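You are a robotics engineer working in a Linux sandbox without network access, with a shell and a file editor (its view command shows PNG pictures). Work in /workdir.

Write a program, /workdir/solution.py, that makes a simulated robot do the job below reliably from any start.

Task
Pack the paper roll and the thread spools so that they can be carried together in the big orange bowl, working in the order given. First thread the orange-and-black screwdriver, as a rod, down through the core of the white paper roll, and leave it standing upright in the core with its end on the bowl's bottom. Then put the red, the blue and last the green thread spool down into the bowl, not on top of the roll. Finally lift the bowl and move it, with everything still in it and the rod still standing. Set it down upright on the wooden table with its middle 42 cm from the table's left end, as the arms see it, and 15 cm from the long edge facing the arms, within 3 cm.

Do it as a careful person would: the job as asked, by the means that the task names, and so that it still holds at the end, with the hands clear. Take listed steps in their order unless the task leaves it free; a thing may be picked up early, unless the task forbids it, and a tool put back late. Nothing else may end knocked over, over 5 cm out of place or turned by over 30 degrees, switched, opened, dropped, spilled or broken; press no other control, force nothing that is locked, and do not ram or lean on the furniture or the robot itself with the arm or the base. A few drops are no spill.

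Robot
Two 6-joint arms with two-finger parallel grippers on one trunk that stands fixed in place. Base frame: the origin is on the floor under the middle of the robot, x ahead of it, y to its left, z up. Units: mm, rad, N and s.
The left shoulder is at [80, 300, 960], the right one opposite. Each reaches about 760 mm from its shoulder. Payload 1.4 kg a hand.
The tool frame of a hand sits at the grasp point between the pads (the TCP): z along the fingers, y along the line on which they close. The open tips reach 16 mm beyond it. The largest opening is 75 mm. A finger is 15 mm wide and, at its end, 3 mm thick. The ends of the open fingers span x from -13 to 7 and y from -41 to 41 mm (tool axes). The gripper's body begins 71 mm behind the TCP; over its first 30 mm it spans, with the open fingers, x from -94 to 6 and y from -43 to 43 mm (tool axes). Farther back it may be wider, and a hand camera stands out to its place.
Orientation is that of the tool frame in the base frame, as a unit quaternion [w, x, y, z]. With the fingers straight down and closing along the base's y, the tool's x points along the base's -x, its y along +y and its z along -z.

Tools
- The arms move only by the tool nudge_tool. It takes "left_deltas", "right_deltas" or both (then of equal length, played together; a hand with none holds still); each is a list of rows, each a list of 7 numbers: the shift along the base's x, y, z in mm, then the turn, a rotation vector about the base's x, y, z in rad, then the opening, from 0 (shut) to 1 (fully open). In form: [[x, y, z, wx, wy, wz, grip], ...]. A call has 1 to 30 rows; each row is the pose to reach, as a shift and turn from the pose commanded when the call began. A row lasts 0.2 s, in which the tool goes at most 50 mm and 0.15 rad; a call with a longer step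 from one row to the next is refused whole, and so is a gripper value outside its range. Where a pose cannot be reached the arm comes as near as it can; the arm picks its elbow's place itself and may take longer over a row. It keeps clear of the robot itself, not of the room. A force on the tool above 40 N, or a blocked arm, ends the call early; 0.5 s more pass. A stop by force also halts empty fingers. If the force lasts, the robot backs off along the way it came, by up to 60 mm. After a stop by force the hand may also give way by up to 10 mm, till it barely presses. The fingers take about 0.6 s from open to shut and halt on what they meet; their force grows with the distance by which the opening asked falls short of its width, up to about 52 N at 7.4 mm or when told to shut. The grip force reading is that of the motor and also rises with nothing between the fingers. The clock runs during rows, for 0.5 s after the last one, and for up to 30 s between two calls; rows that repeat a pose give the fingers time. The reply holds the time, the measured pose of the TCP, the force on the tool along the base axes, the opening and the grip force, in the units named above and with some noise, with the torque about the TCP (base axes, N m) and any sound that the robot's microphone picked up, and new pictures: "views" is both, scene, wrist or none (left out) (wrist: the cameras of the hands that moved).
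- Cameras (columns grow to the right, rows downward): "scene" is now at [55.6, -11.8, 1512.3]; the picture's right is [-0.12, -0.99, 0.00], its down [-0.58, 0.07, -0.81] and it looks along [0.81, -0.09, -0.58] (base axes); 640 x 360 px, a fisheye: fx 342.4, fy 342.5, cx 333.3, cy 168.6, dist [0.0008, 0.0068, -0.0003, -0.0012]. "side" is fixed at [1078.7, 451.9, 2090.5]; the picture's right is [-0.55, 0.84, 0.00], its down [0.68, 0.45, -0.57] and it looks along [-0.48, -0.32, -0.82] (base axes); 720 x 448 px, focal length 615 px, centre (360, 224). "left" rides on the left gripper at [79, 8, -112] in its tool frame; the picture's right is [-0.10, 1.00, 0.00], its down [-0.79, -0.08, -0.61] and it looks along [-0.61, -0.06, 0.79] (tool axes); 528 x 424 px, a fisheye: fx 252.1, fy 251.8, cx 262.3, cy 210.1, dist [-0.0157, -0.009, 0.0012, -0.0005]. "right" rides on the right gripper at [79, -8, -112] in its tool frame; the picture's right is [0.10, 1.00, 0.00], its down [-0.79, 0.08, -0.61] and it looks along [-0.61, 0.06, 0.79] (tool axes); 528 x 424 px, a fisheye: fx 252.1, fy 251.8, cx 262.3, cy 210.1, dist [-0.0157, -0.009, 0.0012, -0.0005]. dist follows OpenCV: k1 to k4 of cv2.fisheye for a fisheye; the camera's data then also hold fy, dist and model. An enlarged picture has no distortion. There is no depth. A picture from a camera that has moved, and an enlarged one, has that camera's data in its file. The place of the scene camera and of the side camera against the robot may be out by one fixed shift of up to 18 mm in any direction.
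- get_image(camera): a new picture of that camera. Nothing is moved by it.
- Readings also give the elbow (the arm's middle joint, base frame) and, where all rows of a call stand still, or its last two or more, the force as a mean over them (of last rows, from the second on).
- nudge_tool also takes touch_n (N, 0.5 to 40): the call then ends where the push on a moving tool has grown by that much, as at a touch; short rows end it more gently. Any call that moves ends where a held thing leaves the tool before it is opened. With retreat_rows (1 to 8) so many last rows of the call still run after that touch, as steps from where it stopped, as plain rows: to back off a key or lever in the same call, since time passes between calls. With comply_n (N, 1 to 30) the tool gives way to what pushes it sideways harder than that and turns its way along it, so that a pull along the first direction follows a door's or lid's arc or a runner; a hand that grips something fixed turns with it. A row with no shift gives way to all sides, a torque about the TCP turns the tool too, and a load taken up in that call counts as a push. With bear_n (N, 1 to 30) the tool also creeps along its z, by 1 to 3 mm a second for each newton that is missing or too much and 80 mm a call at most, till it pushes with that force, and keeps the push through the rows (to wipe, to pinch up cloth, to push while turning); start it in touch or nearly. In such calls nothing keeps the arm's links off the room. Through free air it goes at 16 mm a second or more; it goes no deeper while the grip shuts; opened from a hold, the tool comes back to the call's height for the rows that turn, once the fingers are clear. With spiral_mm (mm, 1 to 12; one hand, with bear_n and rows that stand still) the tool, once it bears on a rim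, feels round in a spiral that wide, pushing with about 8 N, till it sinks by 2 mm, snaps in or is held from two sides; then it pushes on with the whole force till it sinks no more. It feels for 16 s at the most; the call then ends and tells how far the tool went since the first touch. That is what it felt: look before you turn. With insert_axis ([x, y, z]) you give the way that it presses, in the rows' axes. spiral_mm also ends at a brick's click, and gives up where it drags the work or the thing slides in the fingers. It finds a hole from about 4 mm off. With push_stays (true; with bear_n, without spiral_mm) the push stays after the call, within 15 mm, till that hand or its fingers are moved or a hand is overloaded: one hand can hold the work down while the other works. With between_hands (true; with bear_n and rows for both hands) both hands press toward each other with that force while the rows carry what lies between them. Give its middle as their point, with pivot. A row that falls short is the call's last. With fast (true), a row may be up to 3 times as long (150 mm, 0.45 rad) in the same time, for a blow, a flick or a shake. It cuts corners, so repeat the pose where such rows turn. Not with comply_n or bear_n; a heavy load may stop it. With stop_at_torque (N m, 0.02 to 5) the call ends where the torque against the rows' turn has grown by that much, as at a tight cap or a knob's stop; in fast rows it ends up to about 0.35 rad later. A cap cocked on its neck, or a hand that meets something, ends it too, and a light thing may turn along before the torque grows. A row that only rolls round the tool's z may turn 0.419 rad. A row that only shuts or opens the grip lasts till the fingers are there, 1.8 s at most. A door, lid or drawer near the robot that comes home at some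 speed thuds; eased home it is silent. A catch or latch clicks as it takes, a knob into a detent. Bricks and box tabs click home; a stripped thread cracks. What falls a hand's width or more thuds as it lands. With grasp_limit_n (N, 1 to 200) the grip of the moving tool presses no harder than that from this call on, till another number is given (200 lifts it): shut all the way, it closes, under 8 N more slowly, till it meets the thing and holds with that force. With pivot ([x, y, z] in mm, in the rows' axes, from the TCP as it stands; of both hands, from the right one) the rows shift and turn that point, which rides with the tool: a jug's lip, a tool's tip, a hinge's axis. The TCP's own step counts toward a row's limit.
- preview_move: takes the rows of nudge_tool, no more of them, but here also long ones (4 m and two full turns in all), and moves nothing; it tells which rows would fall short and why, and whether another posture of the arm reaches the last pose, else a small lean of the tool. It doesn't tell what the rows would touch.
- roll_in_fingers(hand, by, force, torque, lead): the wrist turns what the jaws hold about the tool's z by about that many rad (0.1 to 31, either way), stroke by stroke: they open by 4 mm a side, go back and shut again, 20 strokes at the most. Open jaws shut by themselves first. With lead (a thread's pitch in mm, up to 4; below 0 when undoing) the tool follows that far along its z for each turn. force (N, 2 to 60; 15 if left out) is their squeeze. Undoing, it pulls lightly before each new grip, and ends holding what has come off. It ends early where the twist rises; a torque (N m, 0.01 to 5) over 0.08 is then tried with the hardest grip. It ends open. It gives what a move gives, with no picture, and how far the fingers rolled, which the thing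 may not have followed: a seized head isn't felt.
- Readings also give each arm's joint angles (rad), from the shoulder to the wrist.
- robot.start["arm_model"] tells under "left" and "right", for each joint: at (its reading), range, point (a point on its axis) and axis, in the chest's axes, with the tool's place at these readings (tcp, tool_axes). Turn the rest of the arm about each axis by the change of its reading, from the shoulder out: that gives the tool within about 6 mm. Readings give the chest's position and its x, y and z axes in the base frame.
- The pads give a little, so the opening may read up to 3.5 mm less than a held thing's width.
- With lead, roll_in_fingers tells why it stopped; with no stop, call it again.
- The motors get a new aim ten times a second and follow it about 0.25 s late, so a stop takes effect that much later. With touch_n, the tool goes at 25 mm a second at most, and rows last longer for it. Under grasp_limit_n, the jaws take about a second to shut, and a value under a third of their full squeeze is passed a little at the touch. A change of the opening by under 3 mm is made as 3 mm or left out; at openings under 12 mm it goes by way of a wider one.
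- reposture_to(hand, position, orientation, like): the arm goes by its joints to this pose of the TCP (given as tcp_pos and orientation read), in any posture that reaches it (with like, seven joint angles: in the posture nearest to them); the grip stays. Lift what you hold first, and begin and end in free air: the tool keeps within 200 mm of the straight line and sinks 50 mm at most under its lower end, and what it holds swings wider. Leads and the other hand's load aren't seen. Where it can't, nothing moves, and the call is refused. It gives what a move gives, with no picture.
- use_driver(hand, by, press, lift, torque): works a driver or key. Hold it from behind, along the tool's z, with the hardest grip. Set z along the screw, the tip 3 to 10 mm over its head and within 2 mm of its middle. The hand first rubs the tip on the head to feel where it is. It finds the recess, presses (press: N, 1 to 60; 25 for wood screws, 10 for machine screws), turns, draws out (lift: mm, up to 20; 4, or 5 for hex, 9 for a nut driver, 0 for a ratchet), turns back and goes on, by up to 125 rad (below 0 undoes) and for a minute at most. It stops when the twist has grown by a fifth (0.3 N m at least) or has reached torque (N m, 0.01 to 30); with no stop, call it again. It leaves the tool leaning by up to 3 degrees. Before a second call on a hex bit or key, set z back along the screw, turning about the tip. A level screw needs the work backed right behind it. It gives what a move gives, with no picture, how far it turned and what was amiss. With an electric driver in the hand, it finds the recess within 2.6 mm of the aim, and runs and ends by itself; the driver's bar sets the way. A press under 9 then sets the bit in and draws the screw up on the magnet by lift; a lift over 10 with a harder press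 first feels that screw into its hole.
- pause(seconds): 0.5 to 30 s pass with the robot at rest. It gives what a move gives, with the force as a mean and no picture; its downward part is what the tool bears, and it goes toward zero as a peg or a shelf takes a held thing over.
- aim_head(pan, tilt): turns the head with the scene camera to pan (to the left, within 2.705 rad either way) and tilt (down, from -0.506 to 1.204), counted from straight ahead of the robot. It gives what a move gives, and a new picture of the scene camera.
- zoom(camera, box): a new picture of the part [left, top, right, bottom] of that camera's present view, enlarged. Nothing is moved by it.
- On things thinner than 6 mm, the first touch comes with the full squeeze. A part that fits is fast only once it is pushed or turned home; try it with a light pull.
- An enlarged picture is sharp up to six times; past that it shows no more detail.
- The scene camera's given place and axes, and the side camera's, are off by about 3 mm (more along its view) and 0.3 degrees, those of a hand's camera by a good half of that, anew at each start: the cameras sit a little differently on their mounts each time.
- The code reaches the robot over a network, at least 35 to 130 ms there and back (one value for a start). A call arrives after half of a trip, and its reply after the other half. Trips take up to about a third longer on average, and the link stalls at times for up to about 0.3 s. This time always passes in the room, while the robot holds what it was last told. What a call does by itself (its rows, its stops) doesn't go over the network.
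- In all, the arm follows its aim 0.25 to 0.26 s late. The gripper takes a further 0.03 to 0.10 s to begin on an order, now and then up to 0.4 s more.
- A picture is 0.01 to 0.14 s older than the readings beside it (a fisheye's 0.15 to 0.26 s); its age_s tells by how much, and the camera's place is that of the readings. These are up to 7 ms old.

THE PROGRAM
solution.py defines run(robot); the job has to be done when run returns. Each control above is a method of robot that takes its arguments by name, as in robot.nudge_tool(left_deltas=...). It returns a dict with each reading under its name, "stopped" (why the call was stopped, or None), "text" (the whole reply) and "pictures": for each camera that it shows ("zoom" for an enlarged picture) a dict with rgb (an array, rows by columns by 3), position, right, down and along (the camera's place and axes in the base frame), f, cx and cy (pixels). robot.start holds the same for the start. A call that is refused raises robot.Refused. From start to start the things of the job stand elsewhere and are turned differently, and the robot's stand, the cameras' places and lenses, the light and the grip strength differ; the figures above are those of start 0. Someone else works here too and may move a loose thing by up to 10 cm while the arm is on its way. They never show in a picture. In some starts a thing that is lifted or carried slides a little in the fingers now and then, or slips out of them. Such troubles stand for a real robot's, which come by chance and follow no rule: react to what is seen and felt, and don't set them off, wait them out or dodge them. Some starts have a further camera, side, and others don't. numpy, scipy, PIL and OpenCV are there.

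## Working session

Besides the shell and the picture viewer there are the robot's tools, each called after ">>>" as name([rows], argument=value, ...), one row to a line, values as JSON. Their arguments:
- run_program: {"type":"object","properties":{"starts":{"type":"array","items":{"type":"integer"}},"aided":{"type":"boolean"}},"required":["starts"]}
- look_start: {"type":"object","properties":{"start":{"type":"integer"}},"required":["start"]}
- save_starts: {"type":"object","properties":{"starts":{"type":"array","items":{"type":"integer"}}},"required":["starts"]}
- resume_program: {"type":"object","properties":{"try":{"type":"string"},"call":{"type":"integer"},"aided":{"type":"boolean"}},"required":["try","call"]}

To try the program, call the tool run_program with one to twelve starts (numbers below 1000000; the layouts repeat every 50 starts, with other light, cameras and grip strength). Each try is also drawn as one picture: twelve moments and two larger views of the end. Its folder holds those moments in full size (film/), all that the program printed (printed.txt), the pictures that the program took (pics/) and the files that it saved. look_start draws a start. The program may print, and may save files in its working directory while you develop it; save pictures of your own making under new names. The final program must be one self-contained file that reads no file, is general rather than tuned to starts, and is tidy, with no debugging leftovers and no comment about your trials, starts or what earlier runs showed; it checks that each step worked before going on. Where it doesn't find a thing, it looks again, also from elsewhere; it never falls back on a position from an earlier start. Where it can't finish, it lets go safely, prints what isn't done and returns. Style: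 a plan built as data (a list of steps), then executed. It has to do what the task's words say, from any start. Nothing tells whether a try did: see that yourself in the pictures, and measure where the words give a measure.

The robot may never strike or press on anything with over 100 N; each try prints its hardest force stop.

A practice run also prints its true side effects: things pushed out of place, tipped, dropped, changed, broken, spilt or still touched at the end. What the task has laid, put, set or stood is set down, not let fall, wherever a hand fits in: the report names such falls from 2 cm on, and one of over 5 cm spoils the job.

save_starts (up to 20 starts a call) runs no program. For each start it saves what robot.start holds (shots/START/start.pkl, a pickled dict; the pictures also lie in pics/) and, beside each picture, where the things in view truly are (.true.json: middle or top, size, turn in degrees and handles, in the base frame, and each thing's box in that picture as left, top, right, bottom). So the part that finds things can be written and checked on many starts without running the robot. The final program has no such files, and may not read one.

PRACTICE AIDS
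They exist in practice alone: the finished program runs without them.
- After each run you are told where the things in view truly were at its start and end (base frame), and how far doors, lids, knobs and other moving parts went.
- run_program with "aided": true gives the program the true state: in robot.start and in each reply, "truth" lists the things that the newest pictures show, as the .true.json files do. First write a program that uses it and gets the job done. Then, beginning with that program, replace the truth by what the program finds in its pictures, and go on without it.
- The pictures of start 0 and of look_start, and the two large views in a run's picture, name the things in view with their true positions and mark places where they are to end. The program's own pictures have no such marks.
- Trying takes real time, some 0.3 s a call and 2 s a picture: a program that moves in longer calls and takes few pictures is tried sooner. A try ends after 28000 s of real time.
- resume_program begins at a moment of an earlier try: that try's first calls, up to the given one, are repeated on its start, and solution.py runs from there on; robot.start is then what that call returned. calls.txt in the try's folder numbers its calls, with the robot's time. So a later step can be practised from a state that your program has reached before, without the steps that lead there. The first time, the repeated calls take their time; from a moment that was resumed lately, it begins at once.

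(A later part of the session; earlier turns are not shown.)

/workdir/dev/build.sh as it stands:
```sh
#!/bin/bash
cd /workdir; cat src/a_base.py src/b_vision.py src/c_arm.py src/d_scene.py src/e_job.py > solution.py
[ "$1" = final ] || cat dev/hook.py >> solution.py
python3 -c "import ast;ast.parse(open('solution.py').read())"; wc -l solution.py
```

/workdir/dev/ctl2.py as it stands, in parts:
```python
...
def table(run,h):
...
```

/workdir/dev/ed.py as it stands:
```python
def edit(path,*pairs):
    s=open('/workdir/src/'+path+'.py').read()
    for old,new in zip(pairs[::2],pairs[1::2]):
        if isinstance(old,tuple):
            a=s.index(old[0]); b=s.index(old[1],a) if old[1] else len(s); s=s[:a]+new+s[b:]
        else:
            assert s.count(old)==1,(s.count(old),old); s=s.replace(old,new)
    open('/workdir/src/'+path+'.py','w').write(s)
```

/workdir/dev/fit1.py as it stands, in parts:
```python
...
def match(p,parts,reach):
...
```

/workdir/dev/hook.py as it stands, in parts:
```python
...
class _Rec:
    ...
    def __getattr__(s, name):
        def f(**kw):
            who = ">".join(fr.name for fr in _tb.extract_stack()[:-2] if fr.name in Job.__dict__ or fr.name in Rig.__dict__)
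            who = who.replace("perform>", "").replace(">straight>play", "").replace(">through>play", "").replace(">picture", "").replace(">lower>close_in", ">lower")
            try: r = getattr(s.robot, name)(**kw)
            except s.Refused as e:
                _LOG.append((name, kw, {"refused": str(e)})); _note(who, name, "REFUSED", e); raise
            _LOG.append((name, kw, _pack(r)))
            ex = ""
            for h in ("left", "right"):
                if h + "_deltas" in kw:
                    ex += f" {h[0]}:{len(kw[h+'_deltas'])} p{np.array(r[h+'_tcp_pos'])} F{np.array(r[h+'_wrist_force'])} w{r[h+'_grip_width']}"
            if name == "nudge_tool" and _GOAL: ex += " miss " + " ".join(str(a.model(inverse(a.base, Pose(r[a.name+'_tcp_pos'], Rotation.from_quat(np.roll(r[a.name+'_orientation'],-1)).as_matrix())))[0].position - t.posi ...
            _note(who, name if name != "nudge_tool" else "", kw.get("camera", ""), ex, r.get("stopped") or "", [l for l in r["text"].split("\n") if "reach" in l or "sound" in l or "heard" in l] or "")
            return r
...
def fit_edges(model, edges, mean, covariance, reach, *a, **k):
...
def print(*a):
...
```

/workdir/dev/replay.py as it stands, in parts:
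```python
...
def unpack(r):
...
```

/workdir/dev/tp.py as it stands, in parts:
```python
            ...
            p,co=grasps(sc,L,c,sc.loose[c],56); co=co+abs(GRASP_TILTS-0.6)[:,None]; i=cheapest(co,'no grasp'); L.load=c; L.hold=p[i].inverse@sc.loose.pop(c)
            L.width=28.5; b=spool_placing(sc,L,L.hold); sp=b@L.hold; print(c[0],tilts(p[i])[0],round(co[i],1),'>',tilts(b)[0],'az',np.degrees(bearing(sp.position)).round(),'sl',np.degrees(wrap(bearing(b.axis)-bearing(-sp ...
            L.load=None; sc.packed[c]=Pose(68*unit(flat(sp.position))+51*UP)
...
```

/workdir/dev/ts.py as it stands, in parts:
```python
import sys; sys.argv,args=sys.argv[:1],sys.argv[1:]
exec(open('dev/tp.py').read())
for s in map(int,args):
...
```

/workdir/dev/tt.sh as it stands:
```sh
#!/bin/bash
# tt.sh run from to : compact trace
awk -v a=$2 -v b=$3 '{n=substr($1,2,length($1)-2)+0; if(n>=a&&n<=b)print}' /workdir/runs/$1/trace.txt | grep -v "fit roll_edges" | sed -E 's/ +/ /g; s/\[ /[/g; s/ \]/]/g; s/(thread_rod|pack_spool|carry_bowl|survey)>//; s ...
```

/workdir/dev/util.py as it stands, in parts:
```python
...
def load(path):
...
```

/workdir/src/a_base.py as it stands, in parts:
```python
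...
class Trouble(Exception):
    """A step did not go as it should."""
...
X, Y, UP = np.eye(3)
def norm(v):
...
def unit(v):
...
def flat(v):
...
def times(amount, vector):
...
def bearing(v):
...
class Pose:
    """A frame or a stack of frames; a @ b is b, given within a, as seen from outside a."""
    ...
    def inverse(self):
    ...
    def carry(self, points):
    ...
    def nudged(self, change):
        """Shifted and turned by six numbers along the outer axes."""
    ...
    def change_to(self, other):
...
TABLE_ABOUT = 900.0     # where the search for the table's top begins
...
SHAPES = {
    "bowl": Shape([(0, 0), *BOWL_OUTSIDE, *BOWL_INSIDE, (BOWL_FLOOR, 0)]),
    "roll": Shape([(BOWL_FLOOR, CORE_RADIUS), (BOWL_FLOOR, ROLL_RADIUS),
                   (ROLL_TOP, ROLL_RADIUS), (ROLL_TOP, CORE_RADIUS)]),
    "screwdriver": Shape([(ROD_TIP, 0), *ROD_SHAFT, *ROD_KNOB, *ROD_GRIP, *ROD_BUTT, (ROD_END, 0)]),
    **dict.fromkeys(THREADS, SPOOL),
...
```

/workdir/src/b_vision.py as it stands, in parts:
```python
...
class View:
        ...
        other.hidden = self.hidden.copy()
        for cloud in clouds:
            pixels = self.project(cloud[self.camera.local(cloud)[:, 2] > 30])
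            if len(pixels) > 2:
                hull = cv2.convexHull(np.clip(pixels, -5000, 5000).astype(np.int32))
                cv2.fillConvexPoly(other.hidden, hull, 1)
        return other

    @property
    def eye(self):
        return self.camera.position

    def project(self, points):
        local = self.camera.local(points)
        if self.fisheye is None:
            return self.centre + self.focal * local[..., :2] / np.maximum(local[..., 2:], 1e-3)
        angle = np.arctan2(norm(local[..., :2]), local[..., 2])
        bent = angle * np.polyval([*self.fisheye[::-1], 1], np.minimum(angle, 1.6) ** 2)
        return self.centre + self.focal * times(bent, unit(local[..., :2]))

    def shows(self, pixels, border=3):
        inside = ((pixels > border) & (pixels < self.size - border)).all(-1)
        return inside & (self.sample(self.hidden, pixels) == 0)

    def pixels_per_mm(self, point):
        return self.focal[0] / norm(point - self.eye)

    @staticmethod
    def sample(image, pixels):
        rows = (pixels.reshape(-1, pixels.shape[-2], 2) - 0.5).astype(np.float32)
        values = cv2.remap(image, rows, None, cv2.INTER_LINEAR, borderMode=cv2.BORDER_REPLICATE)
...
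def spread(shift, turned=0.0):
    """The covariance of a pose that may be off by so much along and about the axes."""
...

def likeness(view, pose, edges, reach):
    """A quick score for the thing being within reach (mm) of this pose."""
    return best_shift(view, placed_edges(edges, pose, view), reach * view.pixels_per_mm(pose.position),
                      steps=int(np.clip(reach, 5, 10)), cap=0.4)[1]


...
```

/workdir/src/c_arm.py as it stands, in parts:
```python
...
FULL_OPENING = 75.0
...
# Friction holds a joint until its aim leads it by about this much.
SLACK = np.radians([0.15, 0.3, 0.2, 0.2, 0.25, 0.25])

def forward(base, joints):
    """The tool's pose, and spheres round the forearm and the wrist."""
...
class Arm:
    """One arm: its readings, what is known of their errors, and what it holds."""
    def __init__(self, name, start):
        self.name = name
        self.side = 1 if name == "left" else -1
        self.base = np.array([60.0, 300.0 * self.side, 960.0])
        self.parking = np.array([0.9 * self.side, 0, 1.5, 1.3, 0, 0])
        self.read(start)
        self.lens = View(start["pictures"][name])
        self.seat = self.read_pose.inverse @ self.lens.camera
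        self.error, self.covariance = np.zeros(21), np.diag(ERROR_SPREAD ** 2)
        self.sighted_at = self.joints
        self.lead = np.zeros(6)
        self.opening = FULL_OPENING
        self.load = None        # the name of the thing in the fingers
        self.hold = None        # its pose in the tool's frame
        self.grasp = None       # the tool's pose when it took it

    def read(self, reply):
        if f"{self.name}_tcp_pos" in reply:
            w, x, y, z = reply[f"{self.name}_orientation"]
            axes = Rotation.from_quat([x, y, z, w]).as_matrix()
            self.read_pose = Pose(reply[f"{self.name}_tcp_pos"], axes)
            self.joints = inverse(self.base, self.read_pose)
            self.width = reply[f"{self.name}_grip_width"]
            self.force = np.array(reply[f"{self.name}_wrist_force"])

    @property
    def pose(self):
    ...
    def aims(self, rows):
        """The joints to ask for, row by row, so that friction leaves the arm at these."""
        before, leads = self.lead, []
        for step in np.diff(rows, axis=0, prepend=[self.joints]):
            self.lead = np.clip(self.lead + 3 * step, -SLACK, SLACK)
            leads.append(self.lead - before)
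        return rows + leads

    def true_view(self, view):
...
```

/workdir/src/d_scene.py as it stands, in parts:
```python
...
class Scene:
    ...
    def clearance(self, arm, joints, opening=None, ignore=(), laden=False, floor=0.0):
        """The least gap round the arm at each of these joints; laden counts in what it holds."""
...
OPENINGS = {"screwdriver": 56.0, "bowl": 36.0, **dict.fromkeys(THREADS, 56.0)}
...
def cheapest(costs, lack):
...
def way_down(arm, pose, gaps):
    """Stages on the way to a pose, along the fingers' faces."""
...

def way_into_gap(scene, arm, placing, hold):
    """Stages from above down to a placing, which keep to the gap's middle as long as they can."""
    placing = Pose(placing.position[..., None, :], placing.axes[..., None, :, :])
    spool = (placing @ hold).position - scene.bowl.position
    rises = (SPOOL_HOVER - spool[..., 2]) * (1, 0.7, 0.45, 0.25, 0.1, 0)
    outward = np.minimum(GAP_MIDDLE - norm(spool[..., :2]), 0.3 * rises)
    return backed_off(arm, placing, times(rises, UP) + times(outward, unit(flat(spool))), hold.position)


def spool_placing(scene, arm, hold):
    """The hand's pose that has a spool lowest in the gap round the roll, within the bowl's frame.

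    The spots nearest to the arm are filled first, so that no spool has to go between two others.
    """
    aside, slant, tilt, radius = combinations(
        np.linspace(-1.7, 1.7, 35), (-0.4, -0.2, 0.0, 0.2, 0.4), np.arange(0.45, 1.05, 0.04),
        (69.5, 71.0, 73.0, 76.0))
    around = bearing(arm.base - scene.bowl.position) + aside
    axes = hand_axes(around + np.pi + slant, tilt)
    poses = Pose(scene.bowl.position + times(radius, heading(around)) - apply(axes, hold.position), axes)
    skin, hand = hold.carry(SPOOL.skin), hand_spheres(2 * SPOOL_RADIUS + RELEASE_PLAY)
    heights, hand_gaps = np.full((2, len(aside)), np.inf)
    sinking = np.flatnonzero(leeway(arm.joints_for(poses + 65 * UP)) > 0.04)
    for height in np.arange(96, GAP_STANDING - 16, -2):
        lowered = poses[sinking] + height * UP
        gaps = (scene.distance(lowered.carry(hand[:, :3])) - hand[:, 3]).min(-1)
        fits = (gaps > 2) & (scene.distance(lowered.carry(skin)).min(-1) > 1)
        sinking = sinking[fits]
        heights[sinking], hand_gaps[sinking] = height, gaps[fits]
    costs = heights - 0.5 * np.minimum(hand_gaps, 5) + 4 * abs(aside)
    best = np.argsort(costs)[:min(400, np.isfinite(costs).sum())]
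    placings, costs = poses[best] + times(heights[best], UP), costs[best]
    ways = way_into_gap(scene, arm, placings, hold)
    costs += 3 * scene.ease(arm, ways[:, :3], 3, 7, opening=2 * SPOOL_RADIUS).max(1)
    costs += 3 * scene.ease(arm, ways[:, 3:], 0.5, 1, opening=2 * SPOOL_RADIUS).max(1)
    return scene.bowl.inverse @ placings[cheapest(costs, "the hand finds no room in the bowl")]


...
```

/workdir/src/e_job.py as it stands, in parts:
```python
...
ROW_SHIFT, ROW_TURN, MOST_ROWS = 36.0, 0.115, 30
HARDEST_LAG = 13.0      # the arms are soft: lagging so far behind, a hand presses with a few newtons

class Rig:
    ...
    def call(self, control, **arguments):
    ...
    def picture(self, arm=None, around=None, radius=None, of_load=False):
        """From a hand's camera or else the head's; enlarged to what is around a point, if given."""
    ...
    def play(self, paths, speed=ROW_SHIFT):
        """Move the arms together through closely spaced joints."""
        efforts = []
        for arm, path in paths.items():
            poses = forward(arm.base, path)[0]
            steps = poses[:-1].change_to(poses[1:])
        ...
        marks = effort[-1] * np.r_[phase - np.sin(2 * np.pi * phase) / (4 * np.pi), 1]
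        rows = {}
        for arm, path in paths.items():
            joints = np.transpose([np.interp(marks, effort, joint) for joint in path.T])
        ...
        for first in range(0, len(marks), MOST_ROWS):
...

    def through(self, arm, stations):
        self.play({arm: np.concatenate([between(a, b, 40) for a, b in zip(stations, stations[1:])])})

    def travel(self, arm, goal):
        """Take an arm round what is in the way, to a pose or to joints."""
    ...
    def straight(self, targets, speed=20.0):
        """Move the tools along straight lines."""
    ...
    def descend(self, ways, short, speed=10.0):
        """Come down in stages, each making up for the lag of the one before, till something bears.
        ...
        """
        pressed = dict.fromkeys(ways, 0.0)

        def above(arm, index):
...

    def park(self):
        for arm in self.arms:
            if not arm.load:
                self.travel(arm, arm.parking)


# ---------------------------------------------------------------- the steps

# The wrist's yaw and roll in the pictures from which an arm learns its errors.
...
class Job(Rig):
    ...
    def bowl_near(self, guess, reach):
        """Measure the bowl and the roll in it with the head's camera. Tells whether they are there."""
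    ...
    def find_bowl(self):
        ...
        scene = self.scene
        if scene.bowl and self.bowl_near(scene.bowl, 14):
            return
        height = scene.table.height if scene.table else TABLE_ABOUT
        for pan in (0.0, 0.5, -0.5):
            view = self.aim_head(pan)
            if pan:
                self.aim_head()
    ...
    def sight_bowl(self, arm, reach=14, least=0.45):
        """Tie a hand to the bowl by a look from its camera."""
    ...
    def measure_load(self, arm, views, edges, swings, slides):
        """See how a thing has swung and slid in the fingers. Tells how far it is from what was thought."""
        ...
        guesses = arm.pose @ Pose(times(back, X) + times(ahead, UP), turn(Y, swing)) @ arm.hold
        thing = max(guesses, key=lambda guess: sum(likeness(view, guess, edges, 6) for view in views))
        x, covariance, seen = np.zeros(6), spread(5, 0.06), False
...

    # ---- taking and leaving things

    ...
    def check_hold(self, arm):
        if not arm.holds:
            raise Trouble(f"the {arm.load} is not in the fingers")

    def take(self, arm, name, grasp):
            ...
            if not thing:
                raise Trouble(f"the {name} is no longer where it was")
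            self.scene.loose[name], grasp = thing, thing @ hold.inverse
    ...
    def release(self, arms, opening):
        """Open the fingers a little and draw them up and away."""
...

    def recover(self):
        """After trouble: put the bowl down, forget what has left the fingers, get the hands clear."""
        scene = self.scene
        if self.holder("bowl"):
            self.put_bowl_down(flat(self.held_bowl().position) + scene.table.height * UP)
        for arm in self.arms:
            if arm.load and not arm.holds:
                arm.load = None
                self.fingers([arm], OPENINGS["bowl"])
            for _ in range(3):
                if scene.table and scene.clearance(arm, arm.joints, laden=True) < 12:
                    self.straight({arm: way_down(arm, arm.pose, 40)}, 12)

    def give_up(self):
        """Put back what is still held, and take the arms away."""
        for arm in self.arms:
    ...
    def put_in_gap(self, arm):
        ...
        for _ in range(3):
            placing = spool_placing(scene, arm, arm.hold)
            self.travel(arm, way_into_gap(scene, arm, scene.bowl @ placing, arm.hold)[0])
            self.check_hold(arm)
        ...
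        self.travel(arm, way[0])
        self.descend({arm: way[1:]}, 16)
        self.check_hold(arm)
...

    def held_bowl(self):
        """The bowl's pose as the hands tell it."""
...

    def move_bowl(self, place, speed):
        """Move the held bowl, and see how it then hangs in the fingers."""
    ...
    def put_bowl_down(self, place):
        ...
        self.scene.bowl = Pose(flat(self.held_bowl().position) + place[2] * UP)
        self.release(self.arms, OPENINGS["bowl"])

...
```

```bash
cd /workdir; cat > /tmp/r.py <<'EOF'
import sys; sys.path.insert(0,'dev'); from replay import *
G={}; exec(''.join(open(f'src/{f}.py').read() for f in ('a_base','b_vision','c_arm')),G); globals().update(G)
np.set_printoptions(precision=2,suppress=True,linewidth=200)
L=pickle.load(open('runs/012_start13/log.pkl','rb'))
a=Arm('right',unpack(L[0][2])); C=a.read_pose
for i,(n,kw,r) in enumerate(L[:45]):
    if 'right_deltas' in kw:
        if i==44:
            D=np.array(kw['right_deltas'])[:,:6]
            print(np.c_[inverse(a.base,C.nudged(D)),inverse(a.base,a.read_pose.nudged(D))][14::2])
            print({k:v for k,v in r.items() if k not in('pictures',)})
        C=C.nudged(np.array(kw['right_deltas'][-1][:6])); a.read(r)
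print(L[0][2]['arm_model']['right']['range'])
EOF
python3 /tmp/r.py
```

```text
[[-0.28  0.8   0.47  1.38  0.11  0.64 -0.3   0.75  0.61  1.31  0.15  0.66]
 [-0.3   0.8   0.39  1.42  0.14  0.45 -0.32  0.72  0.6   1.3   0.18  0.46]
 [-0.32  0.82  0.32  1.48  0.15  0.25 -0.34  0.7   0.62  1.32  0.19  0.26]
 [-0.34  0.84  0.35  1.52  0.13  0.05 -0.35  0.71  0.65  1.35  0.17  0.07]
 [-0.35  0.84  0.38  1.56  0.12 -0.14 -0.36  0.72  0.68  1.37  0.16 -0.12]
 [-0.36  0.85  0.41  1.59  0.11 -0.32 -0.38  0.72  0.71  1.4   0.14 -0.3 ]
 [-0.37  0.85  0.44  1.61  0.1  -0.48 -0.39  0.72  0.74  1.43  0.13 -0.47]
 [-0.38  0.85  0.48  1.63  0.09 -0.63 -0.4   0.73  0.76  1.45  0.12 -0.62]]
{'stopped': None, 'text': "t: 103.3\nleft_tcp_pos: [245.9, 534.2, 1059.7]\nleft_orientation: [0.15, -0.426, 0.889, 0.071]\nleft_wrist_force: [2.7, 0.6, 1.7]\nleft_wrist_torque: [0.03, 0.04, 0.06]\nleft_grip_width: 74.9\nleft_gripper_force: 0.1\nleft_joint angles: [-0.902, 0.005, 0.0, 1.496, 1.306, 1.566, -0.009]\nleft_elbow: [73.0, 317.2, 1223.9]\nright_tcp_pos: [498.1, -429.1, 1015.3]\nright_orientation: [0.125, 0.362, 0.922, 0.053]\nright_wrist_force: [-4.7, 2.8, -4.4]\nright_wrist_torque: [0.01, -0.02, 0.03]\nright_grip_width: 31.3\nright_gripper_force: 58.1\nright_joint angles: [-0.361, 0.792, 0.0, 0.565, 1.529, 1.468, 0.4]\nright_elbow: [255.1, -374.1, 1145.1]\nright hand out of reach, approached as far as the arm can: row 27 (row 27: joint 4 at its end (1 is at the shoulder); short by 3.0 mm and 0.105 rad)\nright joints allow a turn about the tool's z of: [1.571, -0.175]\nchest position: [-0.1, 0.2, 960.0]\nchest axes: [[1.0, 0.0, 0.0], [0.0, 1.0, 0.0], [0.0, 0.0, 1.0]]\nhead pan, tilt: [0.0, 0.899]", 't': 103.3, 'left_tcp_pos': [245.9, 534.2, 1059.7], 'left_orientation': [0.15, -0.426, 0.889, 0.071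], 'left_wrist_force': [2.7, 0.6, 1.7], 'left_wrist_torque': [0.03, 0.04, 0.06], 'left_grip_width': 74.9, 'left_gripper_force': 0.1, 'left_joint angles': [-0.902, 0.005, 0.0, 1.496, 1.306, 1.566, -0.009], 'left_elbow': [73.0, 317.2, 1223.9], 'right_tcp_pos': [498.1, -429.1, 1015.3], 'right_orientation': [0.125, 0.362, 0.922, 0.053], 'right_wrist_force': [-4.7, 2.8, -4.4], 'right_wrist_torque': [0.01, -0.02, 0.03], 'right_grip_width': 31.3, 'right_gripper_force': 58.1, 'right_joint angles': [-0.361, 0.792, 0.0, 0.565, 1.529, 1.468, 0.4], 'right_elbow': [255.1, -374.1, 1145.1], 'right hand out of reach, approached as far as the arm can': 'row 27 (row 27: joint 4 at its end (1 is at the shoulder); short by 3.0 mm and 0.105 rad)', "right joints allow a turn about the tool's z of": [1.571, -0.175], 'chest position': [-0.1, 0.2, 960.0], 'chest axes': [[1.0, 0.0, 0.0], [0.0, 1.0, 0.0], [0.0, 0.0, 1.0]], 'head pan, tilt': [0.0, 0.899]}
[[-2.58309, 3.01942], [-1.53589, 2.05949], [0.0, 0.0], [0.03491, 3.05433], [-1.53589, 1.53589], [0.03491, 3.10669], [-2.05949, 2.05949]]
```

```bash
cd /workdir; grep -c "out of reach" runs/01[012]_*/trace.txt; dev/tt.sh 012_start12 128 140 200 | grep -v "zoom\|get_image"; dev/tt.sh 012_start13 143 156 200 | grep -v "zoom\|get_image"
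```

```text
runs/010_start1/trace.txt:0
runs/010_start2/trace.txt:0
runs/010_start3/trace.txt:0
runs/010_start4/trace.txt:0
runs/011_start4/trace.txt:0
runs/011_start6/trace.txt:1
runs/011_start7/trace.txt:0
runs/011_start8/trace.txt:0
runs/012_start10/trace.txt:0
runs/012_start11/trace.txt:0
runs/012_start12/trace.txt:0
runs/012_start13/trace.txt:3
runs/012_start8/trace.txt:0
runs/012_start9/trace.txt:0
[128] attempt>take>descend l:3 p[469.5 91.8 942.1] F[0.1 0. 1.3] w56.4 miss [-0.4 0.6 0.] 
[129] attempt>take>fingers l:2 p[469.4 91.3 941.9] F[1.2 -0.1 3.8] w28.8 
[130] attempt>take l:6 p[469.1 92.2 992.2] F[-0.3 -0.4 -2.] w28.8 miss [0.1 0.8 -9.8] 
[131] attempt>put_in_gap>travel l:10 p[514.2 -66.1 1077.7] F[-6.8 4.3 -4.7] w28.8 
[132] fit edges 0.70 moved [-1.5 -1.9 2.] at [535.8 -158.9 902.6]
[133] fit spool_edges 0.83 moved [-0.2 -0.4 -2.7] at [522.9 -87.1 1058.2]
[134] attempt>put_in_gap>travel l:3 p[503.9 -65.8 1061.8] F[7.8 -4.4 2.8] w28.8 
[135] fit edges 0.76 moved [0. -0.2 1.3] at [535.9 -158.8 902.7]
[136] fit spool_edges 0.76 moved [0. -0.1 -0.6] at [512.3 -85. 1039.2]
[137] attempt>put_in_gap>descend l:3 p[502.3 -64.5 1066.6] F[-5.6 3.7 -2.6] w28.8 miss [-1.8 0.9 14.1] 
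[138] attempt>put_in_gap>descend l:2 p[501.7 -64. 1067.5] F[-6. 4. -3.5] w28.8 miss [-0.6 0.5 -4.8] 
[138] PRINT put the blue spool into the bowl: something is in the way
[139] attempt>stand_aside>travel l:11 p[468.9 89.2 1079.] F[8.3 -1.8 4.7] w28.8 
[140] fit edges 0.69 moved [0.3 0.1 0.] at [536.3 -158.8 902.6]
[140] fit edges 0.68 moved [0. -0. -0.] at [536.3 -158.8 902.6]
[143] fit spool_edges 0.80 moved [-0.9 0.3 2.4] at [508. -25.7 1048.4]
[144] attempt>put_in_gap>travel l:2 p[509.2 -25.7 1078.2] F[7.5 -4.2 4.3] w28.4 
[145] fit edges 0.85 moved [1.8 2.3 1.1] at [544.9 -99.5 903.5]
[146] fit spool_edges 0.60 moved [0.3 -1.6 -1.3] at [512.3 -42.6 1050.2]
[147] attempt>put_in_gap>travel l:3 p[498.5 -18.6 1075.6] F[0.7 1.7 -1.5] w28.4 
[148] fit edges 0.86 moved [-1.8 -1.5 0.1] at [544.6 -100.2 903.4]
[149] fit spool_edges 0.76 moved [0.4 0.5 2.2] at [505.8 -35.9 1044.3]
[150] attempt>put_in_gap>descend l:4 p[493.1 -17.3 1064.3] F[6.1 -4.1 2.3] w28.4 miss [-1.2 -0.5 2.] 
[151] attempt>put_in_gap>descend l:5 p[496.6 -17.2 1043.7] F[4.3 -2.4 2.5] w28.4 miss [1.8 -0.1 -0.2] 
[152] attempt>put_in_gap>descend l:4 p[496.3 -19.5 1034.] F[5.6 -3.2 2.4] w28.4 miss [0.9 -1.9 4.8] 
[153] attempt>put_in_gap>descend l:4 p[497.4 -20.7 1026.9] F[0.3 0.2 1.7] w28.4 miss [0. -0.2 8.8] 
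[154] attempt>put_in_gap>descend l:2 p[496.7 -20.6 1027.6] F[-4.7 3.2 -3.4] w28.4 miss [-0.7 0.1 -5.4] 
[154] PRINT put the blue spool into the bowl: something is in the way
[155] attempt>recover l:6 p[492.8 -17.7 1065.4] F[-5.4 3.8 -3.5] w28.4 miss [-2.6 2.5 -2.] 
[156] attempt>stand_aside>travel l:13 p[545. 238.4 1089.5] F[-6.3 -2.2 -4.5] w28.4 
```

```bash
cd /workdir; cat > dev/lag.py <<'EOF'
import sys,re; sys.path.insert(0,'dev'); from replay import *
G={}; exec(''.join(open(f'src/{f}.py').read() for f in ('a_base','b_vision','c_arm')),G); globals().update(G)
np.set_printoptions(precision=1,suppress=True,linewidth=220)
rows=[]
for run in sys.argv[1:]:
    L=pickle.load(open(run+'/log.pkl','rb')); T={}
    for l in open(run+'/trace.txt'):
        m=re.match(r'\[(\d+)\] (attempt\S+)',l)
        if m: T[int(m[1])]=m[2]
    for h in('left','right'):
        a=Arm(h,unpack(L[0][2])); C=a.read_pose
        for i,(n,kw,r) in enumerate(L):
            if h+'_deltas' in kw and 'refused' not in r:
                q0=a.joints; C=C.nudged(np.array(kw[h+'_deltas'][-1][:6])); a.read(r)
                if r['stopped'] or 'out of reach' in r['text']: break
                rows.append((run[5:],i,h[0],T.get(i,'').split('>')[-2:],-a.read_pose.change_to(C)[2],r[h+'_wrist_force'][2],np.degrees(inverse(a.base,C)-a.joints),np.degrees(a.joints-q0)))
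pickle.dump(rows,open('/tmp/lag.pkl','wb'))
import collections
K=collections.defaultdict(list)
for r in rows: K['>'.join(r[3])].append(r)
for k,v in sorted(K.items()):
    z=np.array([r[4] for r in v]); print(f'{k:32s}',len(v),np.percentile(z,[0,10,50,90,97,100]))
for r in rows:
    if r[4]>11: print(r[0],r[1],r[2],r[3],round(r[4],1),r[5],r[6])
D=np.array([r[6] for r in rows if abs(r[7]).max()>0]); M=np.array([r[7] for r in rows if abs(r[7]).max()>0])
for j in range(6):
    print(j,'up',np.percentile(D[M[:,j]>1,j],[10,50,90]).round(2).tolist(),'down',np.percentile(D[M[:,j]<-1,j],[10,50,90]).round(2).tolist())
EOF
python3 dev/lag.py runs/010_start[123] runs/011_start[467] runs/012_*
```

```text
attempt>recover                  5 [-8.2 -8.1 -3.1  2.8  2.9  2.9]
attempt>survey                   48 [-7.3 -5.  -2.  -0.4  0.2  1. ]
carry_bowl>move_bowl             65 [-28.5 -19.7  -9.    0.2   2.5   3.4]
insert_rod>descend               66 [-15.4 -13.7  -9.8  -2.    0.6   3.9]
insert_rod>fingers               11 [-9.7 -5.7 -2.2  2.6  3.   3.2]
insert_rod>travel                20 [-15.1 -12.9  -7.1  -4.5  -3.3  -3.2]
lay_down>descend                 36 [-8.9 -7.9 -0.9  4.2  4.6  5.2]
lay_down>release                 9 [-6.7 -6.1 -0.6  1.8  2.5  2.8]
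lay_down>travel                  10 [-8.9 -7.3 -5.6 -0.4 -0.3 -0.3]
lift_bowl>move_bowl              15 [-13.7 -10.2  -7.1  -1.5  -0.8  -0.5]
look_from>travel                 151 [-7.7 -5.5 -2.   1.4  3.6  4.9]
pack_spool>put_in_gap            72 [-14.   -9.6  -7.4   3.2   3.7   4. ]
pack_spool>take                  36 [-13.5  -9.8  -3.1   3.2   4.4   4.8]
park>travel                      134 [-4.6 -2.3 -0.9  0.2  0.6  1.4]
put_bowl_down>descend            100 [-29.7 -22.6  -7.3   4.2  11.2  19.7]
put_bowl_down>release            23 [-10.2  -8.7   2.1   3.7   4.7   5.8]
put_in_gap>descend               196 [-9.  -6.2  3.8  7.1 10.  19.2]
put_in_gap>fingers               36 [-8.9 -4.   3.6  6.7  7.5  7.7]
put_in_gap>travel                69 [-10.9  -8.3   2.    4.5   5.3   7. ]
release>fingers                  32 [-12.9  -8.3   2.3   8.5  10.6  13.1]
stand_aside>travel               6 [-6.  -5.1 -1.5  3.   3.2  3.2]
survey>travel                    36 [-1.8 -0.8  0.   1.6  3.1  3.4]
take>descend                     223 [-11.1  -5.7   3.5   6.7   8.1  10.2]
take>fingers                     57 [-9.5 -4.9  3.1  6.7  8.1  9.8]
take>travel                      76 [-0.8  1.1  2.5  5.   5.4  7.1]
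take_bowl>descend                108 [-10.9  -8.3  -5.1   2.5   6.7  11.6]
take_bowl>fingers                27 [-8.9 -7.3 -3.2  2.8  5.2  7.3]
take_bowl>travel                 31 [0.2 1.4 2.7 5.1 5.6 5.6]
take_rod>take                    21 [-13.7 -11.2  -7.8  -0.    0.6   1.4]
thread_rod>insert_rod            11 [-3.9 -3.9 -0.6  0.2  0.4  0.5]
010_start1 175 l ['take_bowl', 'descend'] 11.6 1.9 [ 0.4  0.9  0.3 -0.  -0.5 -0.2]
010_start3 160 l ['put_in_gap', 'descend'] 19.2 6.5 [-0.   1.4  1.2 -0.1  0.8 -0.5]
010_start3 161 l ['put_in_gap', 'descend'] 13.3 -1.5 [ 0.   1.4 -0.   0.9  0.8 -0.4]
010_start3 220 l ['put_bowl_down', 'descend'] 11.2 3.4 [-0.6  0.8  0.4  0.3  4.1 -1.5]
010_start3 221 l ['put_bowl_down', 'descend'] 15.9 4.1 [-0.7  1.   0.8  0.3  4.4 -1.2]
010_start3 222 l ['put_bowl_down', 'descend'] 19.7 2.7 [-0.7  1.3  0.7  1.3  4.8 -1.7]
010_start3 223 l ['release', 'fingers'] 13.1 1.1 [-0.3  1.2  0.1  0.8  0.9 -0.7]
012_start11 114 l ['put_in_gap', 'descend'] 11.8 3.1 [ 0.1  0.7  0.8  0.1 -0.5 -0. ]
012_start11 178 r ['put_bowl_down', 'descend'] 11.7 2.4 [ 0.7  1.2  0.3 -0.1 -6.9  1. ]
012_start13 153 l ['put_in_gap', 'descend'] 12.1 1.7 [-0.2  0.7  0.7  0.2  0.4  0.2]
0 up [-0.18, 0.19, 0.49] down [-0.39, -0.21, -0.03]
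1 up [0.06, 0.48, 1.09] down [-1.23, -0.64, -0.13]
2 up [-0.44, 0.26, 0.79] down [-1.27, -0.46, 0.38]
3 up [-0.31, 0.24, 0.78] down [-1.25, -0.44, 0.19]
4 up [-0.22, 0.28, 0.56] down [-0.72, -0.28, 2.15]
5 up [0.01, 0.32, 0.52] down [-0.8, -0.33, 0.04]
```

```bash
cd /workdir; cat > /tmp/e.py <<'EOF'
import sys; sys.path.insert(0,'dev')
from ed import edit
edit('c_arm',
'SLACK = np.radians([0.15, 0.3, 0.2, 0.2, 0.25, 0.25])','SLACK = np.radians([0.18, 0.42, 0.26, 0.26, 0.25, 0.28])',
'''        self.lead = np.zeros(6)
''','''        self.command = self.read_pose
        self.lead = np.zeros(6)
''',
'''    @property
    def holds(self):''','''    @property
    def lag(self):
        """How far the tool is held up above where it was sent."""
        return self.read_pose.position[2] - self.command.position[2]

    @property
    def holds(self):''',
'''            self.force = np.array(reply[f"{self.name}_wrist_force"])
''','',
'''        """The joints to ask for, row by row, so that friction leaves the arm at these."""''',
'''        """The poses to ask for, row by row, so that friction and load leave the arm at these joints."""''',
'''        return rows + leads
''','''        return forward(self.base, rows + leads)[0].nudged(self.read_pose.change_to(self.command))
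''')
edit('b_vision','''def likeness(''','''def fit_in_views(views, pose, edges, covariance, reach):
    """As fit_thing, from several pictures."""
    x, supports = np.zeros(6), []
    for view in views:
        *fit, support = fit_edges(lambda x: (view, pose.nudged(x)), edges, x, covariance, reach)
        supports.append(support)
        if support > 0.35:
            x, covariance = fit
    return pose.nudged(x), np.mean(supports)


def likeness(''')
edit('d_scene',
'(1, 0.7, 0.45, 0.25, 0.1, 0)','(1, 0.7, 0.45, 0.25, 0.1, 0, 0)',
'''    costs = heights - 0.5 * np.minimum(hand_gaps, 5) + 4 * abs(aside)
''','''    costs = heights - 0.5 * np.minimum(hand_gaps, 5) + 5 * abs(aside)
    costs += 0.04 * norm(flat(poses.position - arm.pose.position))
''',
'def spool_placing(scene, arm, hold):','def spool_placing(scene, arm):',
'''    around = bearing(arm.base - scene.bowl.position) + aside
''','''    around, hold = bearing(arm.base - scene.bowl.position) + aside, arm.hold
''',
'def way_into_gap(scene, arm, placing, hold):','def way_into_gap(scene, arm, placing):',
'(placing @ hold).position - scene','(placing @ arm.hold).position - scene',
'unit(flat(spool))), hold.position)','unit(flat(spool))), arm.hold.position)',
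'way_into_gap(scene, arm, placings, hold)','way_into_gap(scene, arm, placings)',
'''    """The hand's pose that has a spool lowest in the gap round the roll, within the bowl's frame.
''','''    """The stages of the hand's way that gets its spool lowest in the gap round the roll.
''',
'''    return scene.bowl.inverse @ placings[cheapest(costs, "the hand finds no room in the bowl")]
''','''    return ways[cheapest(costs, "the hand finds no room in the bowl")]
''',
'''    placings, costs = poses[best] + times(heights[best], UP), costs[best]
    ways = way_into_gap(scene, arm, placings)
''','''    ways, costs = way_into_gap(scene, arm, poses[best] + times(heights[best], UP)), costs[best]
''')
edit('e_job',
'HARDEST_LAG = 13.0 ','HARDEST_LAG = 15.0 ',
('''        rows = {}
''','    def through'), '''        rows = {arm: arm.aims(np.transpose([np.interp(marks, effort, joint) for joint in path.T]))
                for arm, path in paths.items()}
        for first in range(0, len(marks), MOST_ROWS):
            self.send({arm: poses[first:first + MOST_ROWS] for arm, poses in rows.items()})

    def send(self, rows):
        """Make one call that takes the arms through poses, given as they read them."""
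        deltas = {}
        for arm, poses in rows.items():
            changes = arm.command.change_to(poses)
            grips = np.full(len(changes), arm.opening / FULL_OPENING)
            deltas[f"{arm.name}_deltas"] = np.c_[changes, grips].tolist()
        reply = self.call("nudge_tool", **deltas)
        ended_early = reply["stopped"] or "out of reach" in reply["text"]
        for arm, poses in rows.items():
            arm.command = arm.read_pose if ended_early else poses[-1]
        if reply["stopped"]:
            raise Trouble(reply["stopped"])
        for arm, poses in rows.items():
            miss = arm.read_pose.change_to(poses[-1])
            if norm(miss[:3]) > 45 or (ended_early and norm(miss[:3]) + 200 * norm(miss[3:]) > 25):
                raise Trouble(f"the {arm.name} arm fell short of its aim")

''',
('''        pressed = dict.fromkeys(ways, 0.0)
''','    def park'), '''        def above(index):
            return max(arm.pose.position[2] - way.position[index, 2] for arm, way in ways.items())

        for index in range(min(len(way.position) for way in ways.values())):
            if above(index) > 1.5:
                self.straight({arm: way[index] for arm, way in ways.items()}, speed)
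            if np.mean([arm.lag for arm in ways]) > HARDEST_LAG:
                short -= above(-1)
                self.straight({arm: arm.pose + 0.4 * max(arm.lag, 0) * UP for arm in ways}, speed)
                break
        if short < 0:
            raise Trouble("something is in the way")

    def fingers(self, arms, opening):
        for arm in arms:
            arm.opening = min(opening, FULL_OPENING)
        self.send({arm: arm.command + np.zeros((2, 3)) for arm in arms})

''',
'''                self.travel(arm, arm.parking)


''','''                self.travel(arm, arm.parking)
                arm.command = arm.read_pose


''',
'''        if scene.bowl and self.bowl_near(scene.bowl, 14):
            return
        height = scene.table.height if scene.table else TABLE_ABOUT
''','''        height = scene.table.height if scene.table else TABLE_ABOUT
        if scene.bowl and self.bowl_near(Pose(flat(scene.bowl.position) + height * UP), 14):
            return
''',
('''        thing = max(guesses, key=lambda guess: sum(''','    # ---- taking and leaving'),
'''        likeliest = max(guesses, key=lambda guess: sum(likeness(view, guess, edges, 6) for view in views))
        kept, changed = (fit_in_views(views, guess, edges, spread(5, 0.06), 6)
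                         for guess in (arm.pose @ arm.hold, likeliest))
        thing, support = changed if changed[1] > kept[1] + 0.1 else kept
        if support < 0.33:
            raise Trouble("it doesn't show in the fingers")
        skin = SHAPES[arm.load].skin
        before, arm.hold = arm.hold, arm.pose.inverse @ thing
        return norm(arm.hold.carry(skin) - before.carry(skin)).max()

''',
'''f"the {arm.load} is not in the fingers"''','''f"it is not in the {arm.name} hand"''',
'''f"the {name} is no longer where it was"''','''"it is no longer where it was"''',
('    def recover','    def give_up'), '''    def recover(self):
        """After trouble: forget what has left the fingers, put the bowl down, get the hands clear."""
        scene = self.scene
        for arm in self.arms:
            if arm.load and not arm.holds:
                arm.load = None
                self.fingers([arm], OPENINGS["bowl"])
        if self.carriers:
            self.put_bowl_down(flat(self.held_bowl().position) + scene.table.height * UP)
        for arm in self.arms:
            for _ in range(3):
                if scene.table and scene.clearance(arm, arm.joints, laden=True) < 12:
                    self.straight({arm: way_down(arm, arm.pose, 40)}, 12)

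''',
('''            placing = spool_placing(scene, arm, arm.hold)
''','''        self.descend({arm: way[1:]}, 16)'''), '''            self.travel(arm, spool_placing(scene, arm)[0])
            self.check_hold(arm)
            self.sight_bowl(arm)
            view = self.picture(arm, (arm.pose @ arm.hold).position, 50, of_load=True)
            if self.measure_load(arm, [view], spool_edges, np.linspace(-0.6, 0.6, 9), (-7, 0, 7)) < 5:
                break
        way = spool_placing(scene, arm)
        self.travel(arm, way[0])
''',
('    def held_bowl','    def move_bowl'), '''    @property
    def carriers(self):
        return [arm for arm in self.arms if arm.load == "bowl"]

    def held_bowl(self):
        """The bowl's pose as the hands tell it."""
        poses = [arm.pose @ arm.hold for arm in self.carriers]
        return poses[0].nudged(poses[0].change_to(poses[-1]) / 2)

    def hands_for(self, place):
        """The hands' poses, placed to each other as they took the bowl, that have it at a place."""
        moved = np.mean([arm.pose.position - arm.grasp.position for arm in self.carriers], 0)
        return {arm: arm.grasp + (moved + place - self.held_bowl().position) for arm in self.carriers}

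''',
'''        self.release(self.arms, OPENINGS["bowl"])''','''        self.release(self.carriers, OPENINGS["bowl"])''')
s=open('dev/hook.py').read()
s=s.replace('''who = who.replace("perform>", "")''','''who = who.replace(">send", "").replace("perform>", "")''')
s=s.replace(''' w{r[h+'_grip_width']}"''',''' w{r[h+'_grip_width']}"''')
open('dev/hook.py','w').write(s)
s=open('dev/tp.py').read().replace('b=spool_placing(sc,L,L.hold)','b=sc.bowl.inverse@spool_placing(sc,L)[-1]'); open('dev/tp.py','w').write(s)
EOF
python3 /tmp/e.py; dev/build.sh; python3 dev/tp.py 11; grep -n "force" src/*.py
```

```text
1849 solution.py
11 [21. 11.] thread 0.03 [0.   0.06] 0.13 0.7
    r 46.0 0.2 > 37.0 az 145.0 sl 0.0 r 73.0 h 64.0 | b 34.0 0.0 > 35.0 az 110.0 sl 0.0 r 76.0 h 64.0 | g 34.0 0.0 > 35.0 az 179.0 sl 0.0 r 76.0 h 64.0 | rim 90.0 [np.float64(38.0), np.float64(49.0)] 8.1
src/a_base.py:5:degrees. Lengths are in mm, angles in rad, forces in N.
```

>>> run_program(starts=[13,14,15,16,17,18,19])

```text
start 13: the program ran to its end; ended at 391 s after 200 calls; force stops 0; side effects: none; picture: runs/013_start13/film.png
truly, at the start (base frame, mm): cross screwdriver middle [588.0, -395.0, 915.0], turned 78.0 degrees; mixbowl top [550.0, -97.0, 907.0], turned 90.0 degrees; red thread spool middle [616.0, 120.0, 922.0], turned 180.0 degrees; plastic bowl middle [550.0, -97.0, 951.0], turned 90.0 degrees; blue thread spool middle [549.0, 234.0, 922.0], turned -129.0 degrees; green thread spool middle [530.0, 158.0, 922.0], turned 178.0 degrees; table edge top [535.0, -450.0, 900.0], turned 90.0 degrees; toilet roll middle [550.0, -97.0, 956.0], turned 90.0 degrees
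truly, at the end (base frame, mm): cross screwdriver middle [564.0, 83.0, 1008.0], turned -172.0 degrees; mixbowl top [551.0, 80.0, 907.0], turned 93.0 degrees; red thread spool middle [499.0, 120.0, 951.0], turned 174.0 degrees; plastic bowl middle [551.0, 80.0, 951.0], turned 93.0 degrees; blue thread spool middle [529.0, 143.0, 953.0], turned -149.0 degrees; green thread spool middle [485.0, 82.0, 954.0], turned -115.0 degrees; table edge top [535.0, -450.0, 900.0], turned 90.0 degrees
[193] carry the bowl to its place: the right arm fell short of its aim
[200] Done.

start 14: the program ran to its end; ended at 380 s after 193 calls; force stops 0; side effects: none; picture: runs/013_start14/film.png
truly, at the start (base frame, mm): cross screwdriver middle [473.0, -250.0, 915.0], turned 149.0 degrees; mixbowl top [500.0, -28.0, 907.0], turned 90.0 degrees; red thread spool middle [504.0, 300.0, 922.0], turned -79.0 degrees; plastic bowl middle [500.0, -28.0, 951.0], turned 90.0 degrees; blue thread spool middle [517.0, 221.0, 922.0], turned 165.0 degrees; green thread spool middle [375.0, 182.0, 922.0], turned -135.0 degrees; table edge top [485.0, -400.0, 900.0], turned 90.0 degrees; toilet roll middle [500.0, -28.0, 956.0], turned 90.0 degrees; lettuce leaf middle [700.0, 212.0, 915.0], turned 94.0 degrees; green mug middle [704.0, -326.0, 945.0], turned -110.0 degrees; whole milk bottle middle [690.0, -458.0, 994.0], turned -90.0 degrees; salad dish middle [700.0, 122.0, 912.0], turned 90.0 degrees; lettuce leaf middle [700.0, 122.0, 915.0], turned 90.0 degrees; water jug middle [718.0, 383.0, 980.0], turned -95.0 degrees
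truly, at the end (base frame, mm): cross screwdriver middle [512.0, 114.0, 1007.0], turned 148.0 degrees; mixbowl top [501.0, 127.0, 907.0], turned 87.0 degrees; red thread spool middle [452.0, 172.0, 951.0], turned -69.0 degrees; plastic bowl middle [501.0, 127.0, 951.0], turned 87.0 degrees; blue thread spool middle [498.0, 194.0, 953.0], turned 142.0 degrees; green thread spool middle [434.0, 124.0, 954.0], turned -66.0 degrees; table edge top [485.0, -400.0, 900.0], turned 90.0 degrees; lid middle [690.0, -458.0, 1083.0], turned -90.0 degrees
[193] Done.

start 15: the program ran to its end; ended at 377 s after 194 calls; force stops 0; side effects: none; picture: runs/013_start15/film.png
truly, at the start (base frame, mm): cross screwdriver middle [442.0, -319.0, 915.0], turned -177.0 degrees; mixbowl top [500.0, -100.0, 907.0], turned 90.0 degrees; red thread spool middle [583.0, 253.0, 922.0], turned -54.0 degrees; plastic bowl middle [500.0, -100.0, 951.0], turned 90.0 degrees; blue thread spool middle [533.0, 140.0, 922.0], turned -52.0 degrees; green thread spool middle [474.0, 163.0, 922.0], turned -58.0 degrees; table edge top [485.0, -550.0, 900.0], turned 90.0 degrees; water jug middle [718.0, 311.0, 980.0], turned -95.0 degrees; lettuce leaf middle [700.0, 140.0, 915.0], turned 94.0 degrees; whole milk bottle middle [690.0, -530.0, 994.0], turned -90.0 degrees
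truly, at the end (base frame, mm): cross screwdriver middle [518.0, -21.0, 1008.0], turned 172.0 degrees; mixbowl top [504.0, -18.0, 907.0], turned 89.0 degrees; red thread spool middle [455.0, 25.0, 951.0], turned -97.0 degrees; plastic bowl middle [504.0, -18.0, 951.0], turned 89.0 degrees; blue thread spool middle [491.0, 47.0, 954.0], turned -73.0 degrees; green thread spool middle [438.0, -14.0, 954.0], turned 7.0 degrees; table edge top [485.0, -550.0, 900.0], turned 90.0 degrees; lid middle [690.0, -530.0, 1083.0], turned -90.0 degrees
[194] Done.

start 16: the program ran to its end; ended at 352 s after 186 calls; force stops 0; side effects: none; picture: runs/013_start16/film.png
truly, at the start (base frame, mm): cross screwdriver middle [487.0, -293.0, 915.0], turned 85.0 degrees; red thread spool middle [619.0, 307.0, 922.0], turned 122.0 degrees; plastic bowl middle [600.0, -12.0, 951.0], turned 90.0 degrees; blue thread spool middle [564.0, 146.0, 922.0], turned -88.0 degrees; green thread spool middle [491.0, 233.0, 922.0], turned -9.0 degrees; table edge top [585.0, -350.0, 900.0], turned 90.0 degrees; toilet roll middle [600.0, -12.0, 956.0], turned 90.0 degrees
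truly, at the end (base frame, mm): cross screwdriver middle [608.0, 176.0, 1007.0], turned -160.0 degrees; mixbowl top [597.0, 169.0, 907.0], turned 91.0 degrees; red thread spool middle [538.0, 199.0, 952.0], turned 140.0 degrees; plastic bowl middle [597.0, 169.0, 951.0], turned 91.0 degrees; blue thread spool middle [533.0, 149.0, 951.0], turned -27.0 degrees; green thread spool middle [566.0, 227.0, 950.0], turned -5.0 degrees; table edge top [585.0, -350.0, 900.0], turned 90.0 degrees
[96] put the blue spool into the bowl: it is no longer where it was
[186] Done.

start 17: the program ran to its end; ended at 333 s after 179 calls; force stops 0; side effects: none; picture: runs/013_start17/film.png
truly, at the start (base frame, mm): cross screwdriver middle [451.0, -474.0, 915.0], turned -97.0 degrees; mixbowl top [500.0, -156.0, 907.0], turned 90.0 degrees; red thread spool middle [569.0, 275.0, 922.0], turned -125.0 degrees; plastic bowl middle [500.0, -156.0, 951.0], turned 90.0 degrees; blue thread spool middle [526.0, 205.0, 922.0], turned 2.0 degrees; green thread spool middle [417.0, 78.0, 922.0], turned -99.0 degrees; table edge top [485.0, -500.0, 900.0], turned 90.0 degrees; whole milk bottle middle [690.0, -586.0, 994.0], turned -90.0 degrees; green mug middle [704.0, -454.0, 945.0], turned -110.0 degrees; water jug middle [718.0, 255.0, 980.0], turned -95.0 degrees; lid middle [690.0, -586.0, 1083.0], turned -90.0 degrees; toilet roll middle [500.0, -156.0, 956.0], turned 90.0 degrees
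truly, at the end (base frame, mm): cross screwdriver middle [521.0, 20.0, 1007.0], turned 125.0 degrees; mixbowl top [510.0, 29.0, 907.0], turned 86.0 degrees; red thread spool middle [465.0, 77.0, 952.0], turned -159.0 degrees; plastic bowl middle [510.0, 29.0, 951.0], turned 86.0 degrees; blue thread spool middle [446.0, 47.0, 952.0], turned 55.0 degrees; green thread spool middle [502.0, 95.0, 953.0], turned -95.0 degrees; table edge top [485.0, -500.0, 900.0], turned 90.0 degrees; lid middle [690.0, -586.0, 1083.0], turned -90.0 degrees
[179] Done.

start 18: the program ran to its end; ended at 380 s after 201 calls; force stops 0; side effects: none; picture: runs/013_start18/film.png
truly, at the start (base frame, mm): cross screwdriver middle [503.0, -345.0, 915.0], turned -98.0 degrees; mixbowl top [500.0, -91.0, 907.0], turned 90.0 degrees; red thread spool middle [543.0, 178.0, 922.0], turned -108.0 degrees; plastic bowl middle [500.0, -91.0, 951.0], turned 90.0 degrees; blue thread spool middle [424.0, 199.0, 922.0], turned -93.0 degrees; green thread spool middle [401.0, 152.0, 922.0], turned -10.0 degrees; table edge top [485.0, -450.0, 900.0], turned 90.0 degrees; water jug middle [718.0, 320.0, 980.0], turned -95.0 degrees; lettuce leaf middle [700.0, 149.0, 915.0], turned 94.0 degrees; whole milk bottle middle [690.0, -521.0, 994.0], turned -90.0 degrees; toilet roll middle [500.0, -91.0, 956.0], turned 90.0 degrees
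truly, at the end (base frame, mm): cross screwdriver middle [515.0, 77.0, 1008.0], turned -178.0 degrees; mixbowl top [502.0, 77.0, 907.0], turned 89.0 degrees; red thread spool middle [451.0, 120.0, 950.0], turned -95.0 degrees; plastic bowl middle [502.0, 77.0, 951.0], turned 89.0 degrees; blue thread spool middle [493.0, 143.0, 952.0], turned 144.0 degrees; green thread spool middle [436.0, 83.0, 953.0], turned 66.0 degrees; table edge top [485.0, -450.0, 900.0], turned 90.0 degrees; lid middle [690.0, -521.0, 1083.0], turned -90.0 degrees; whole milk bottle middle [690.0, -521.0, 994.0], turned -90.0 degrees
[201] Done.

start 19: the program ran to its end; ended at 386 s after 204 calls; force stops 0; side effects: none; picture: runs/013_start19/film.png
truly, at the start (base frame, mm): cross screwdriver middle [578.0, -343.0, 915.0], turned -17.0 degrees; mixbowl top [550.0, -65.0, 907.0], turned 90.0 degrees; red thread spool middle [627.0, 162.0, 922.0], turned -122.0 degrees; plastic bowl middle [550.0, -65.0, 951.0], turned 90.0 degrees; blue thread spool middle [478.0, 305.0, 922.0], turned 176.0 degrees; green thread spool middle [434.0, 119.0, 922.0], turned -3.0 degrees; table edge top [535.0, -400.0, 900.0], turned 90.0 degrees; toilet roll middle [550.0, -65.0, 956.0], turned 90.0 degrees
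truly, at the end (base frame, mm): cross screwdriver middle [565.0, 126.0, 1007.0], turned -157.0 degrees; mixbowl top [551.0, 126.0, 907.0], turned 90.0 degrees; red thread spool middle [499.0, 167.0, 951.0], turned -125.0 degrees; plastic bowl middle [551.0, 126.0, 951.0], turned 90.0 degrees; blue thread spool middle [485.0, 135.0, 952.0], turned -144.0 degrees; green thread spool middle [537.0, 191.0, 953.0], turned -5.0 degrees; table edge top [535.0, -400.0, 900.0], turned 90.0 degrees
[36] stand the screwdriver in the roll's core: it is no longer where it was
[204] Done.
```

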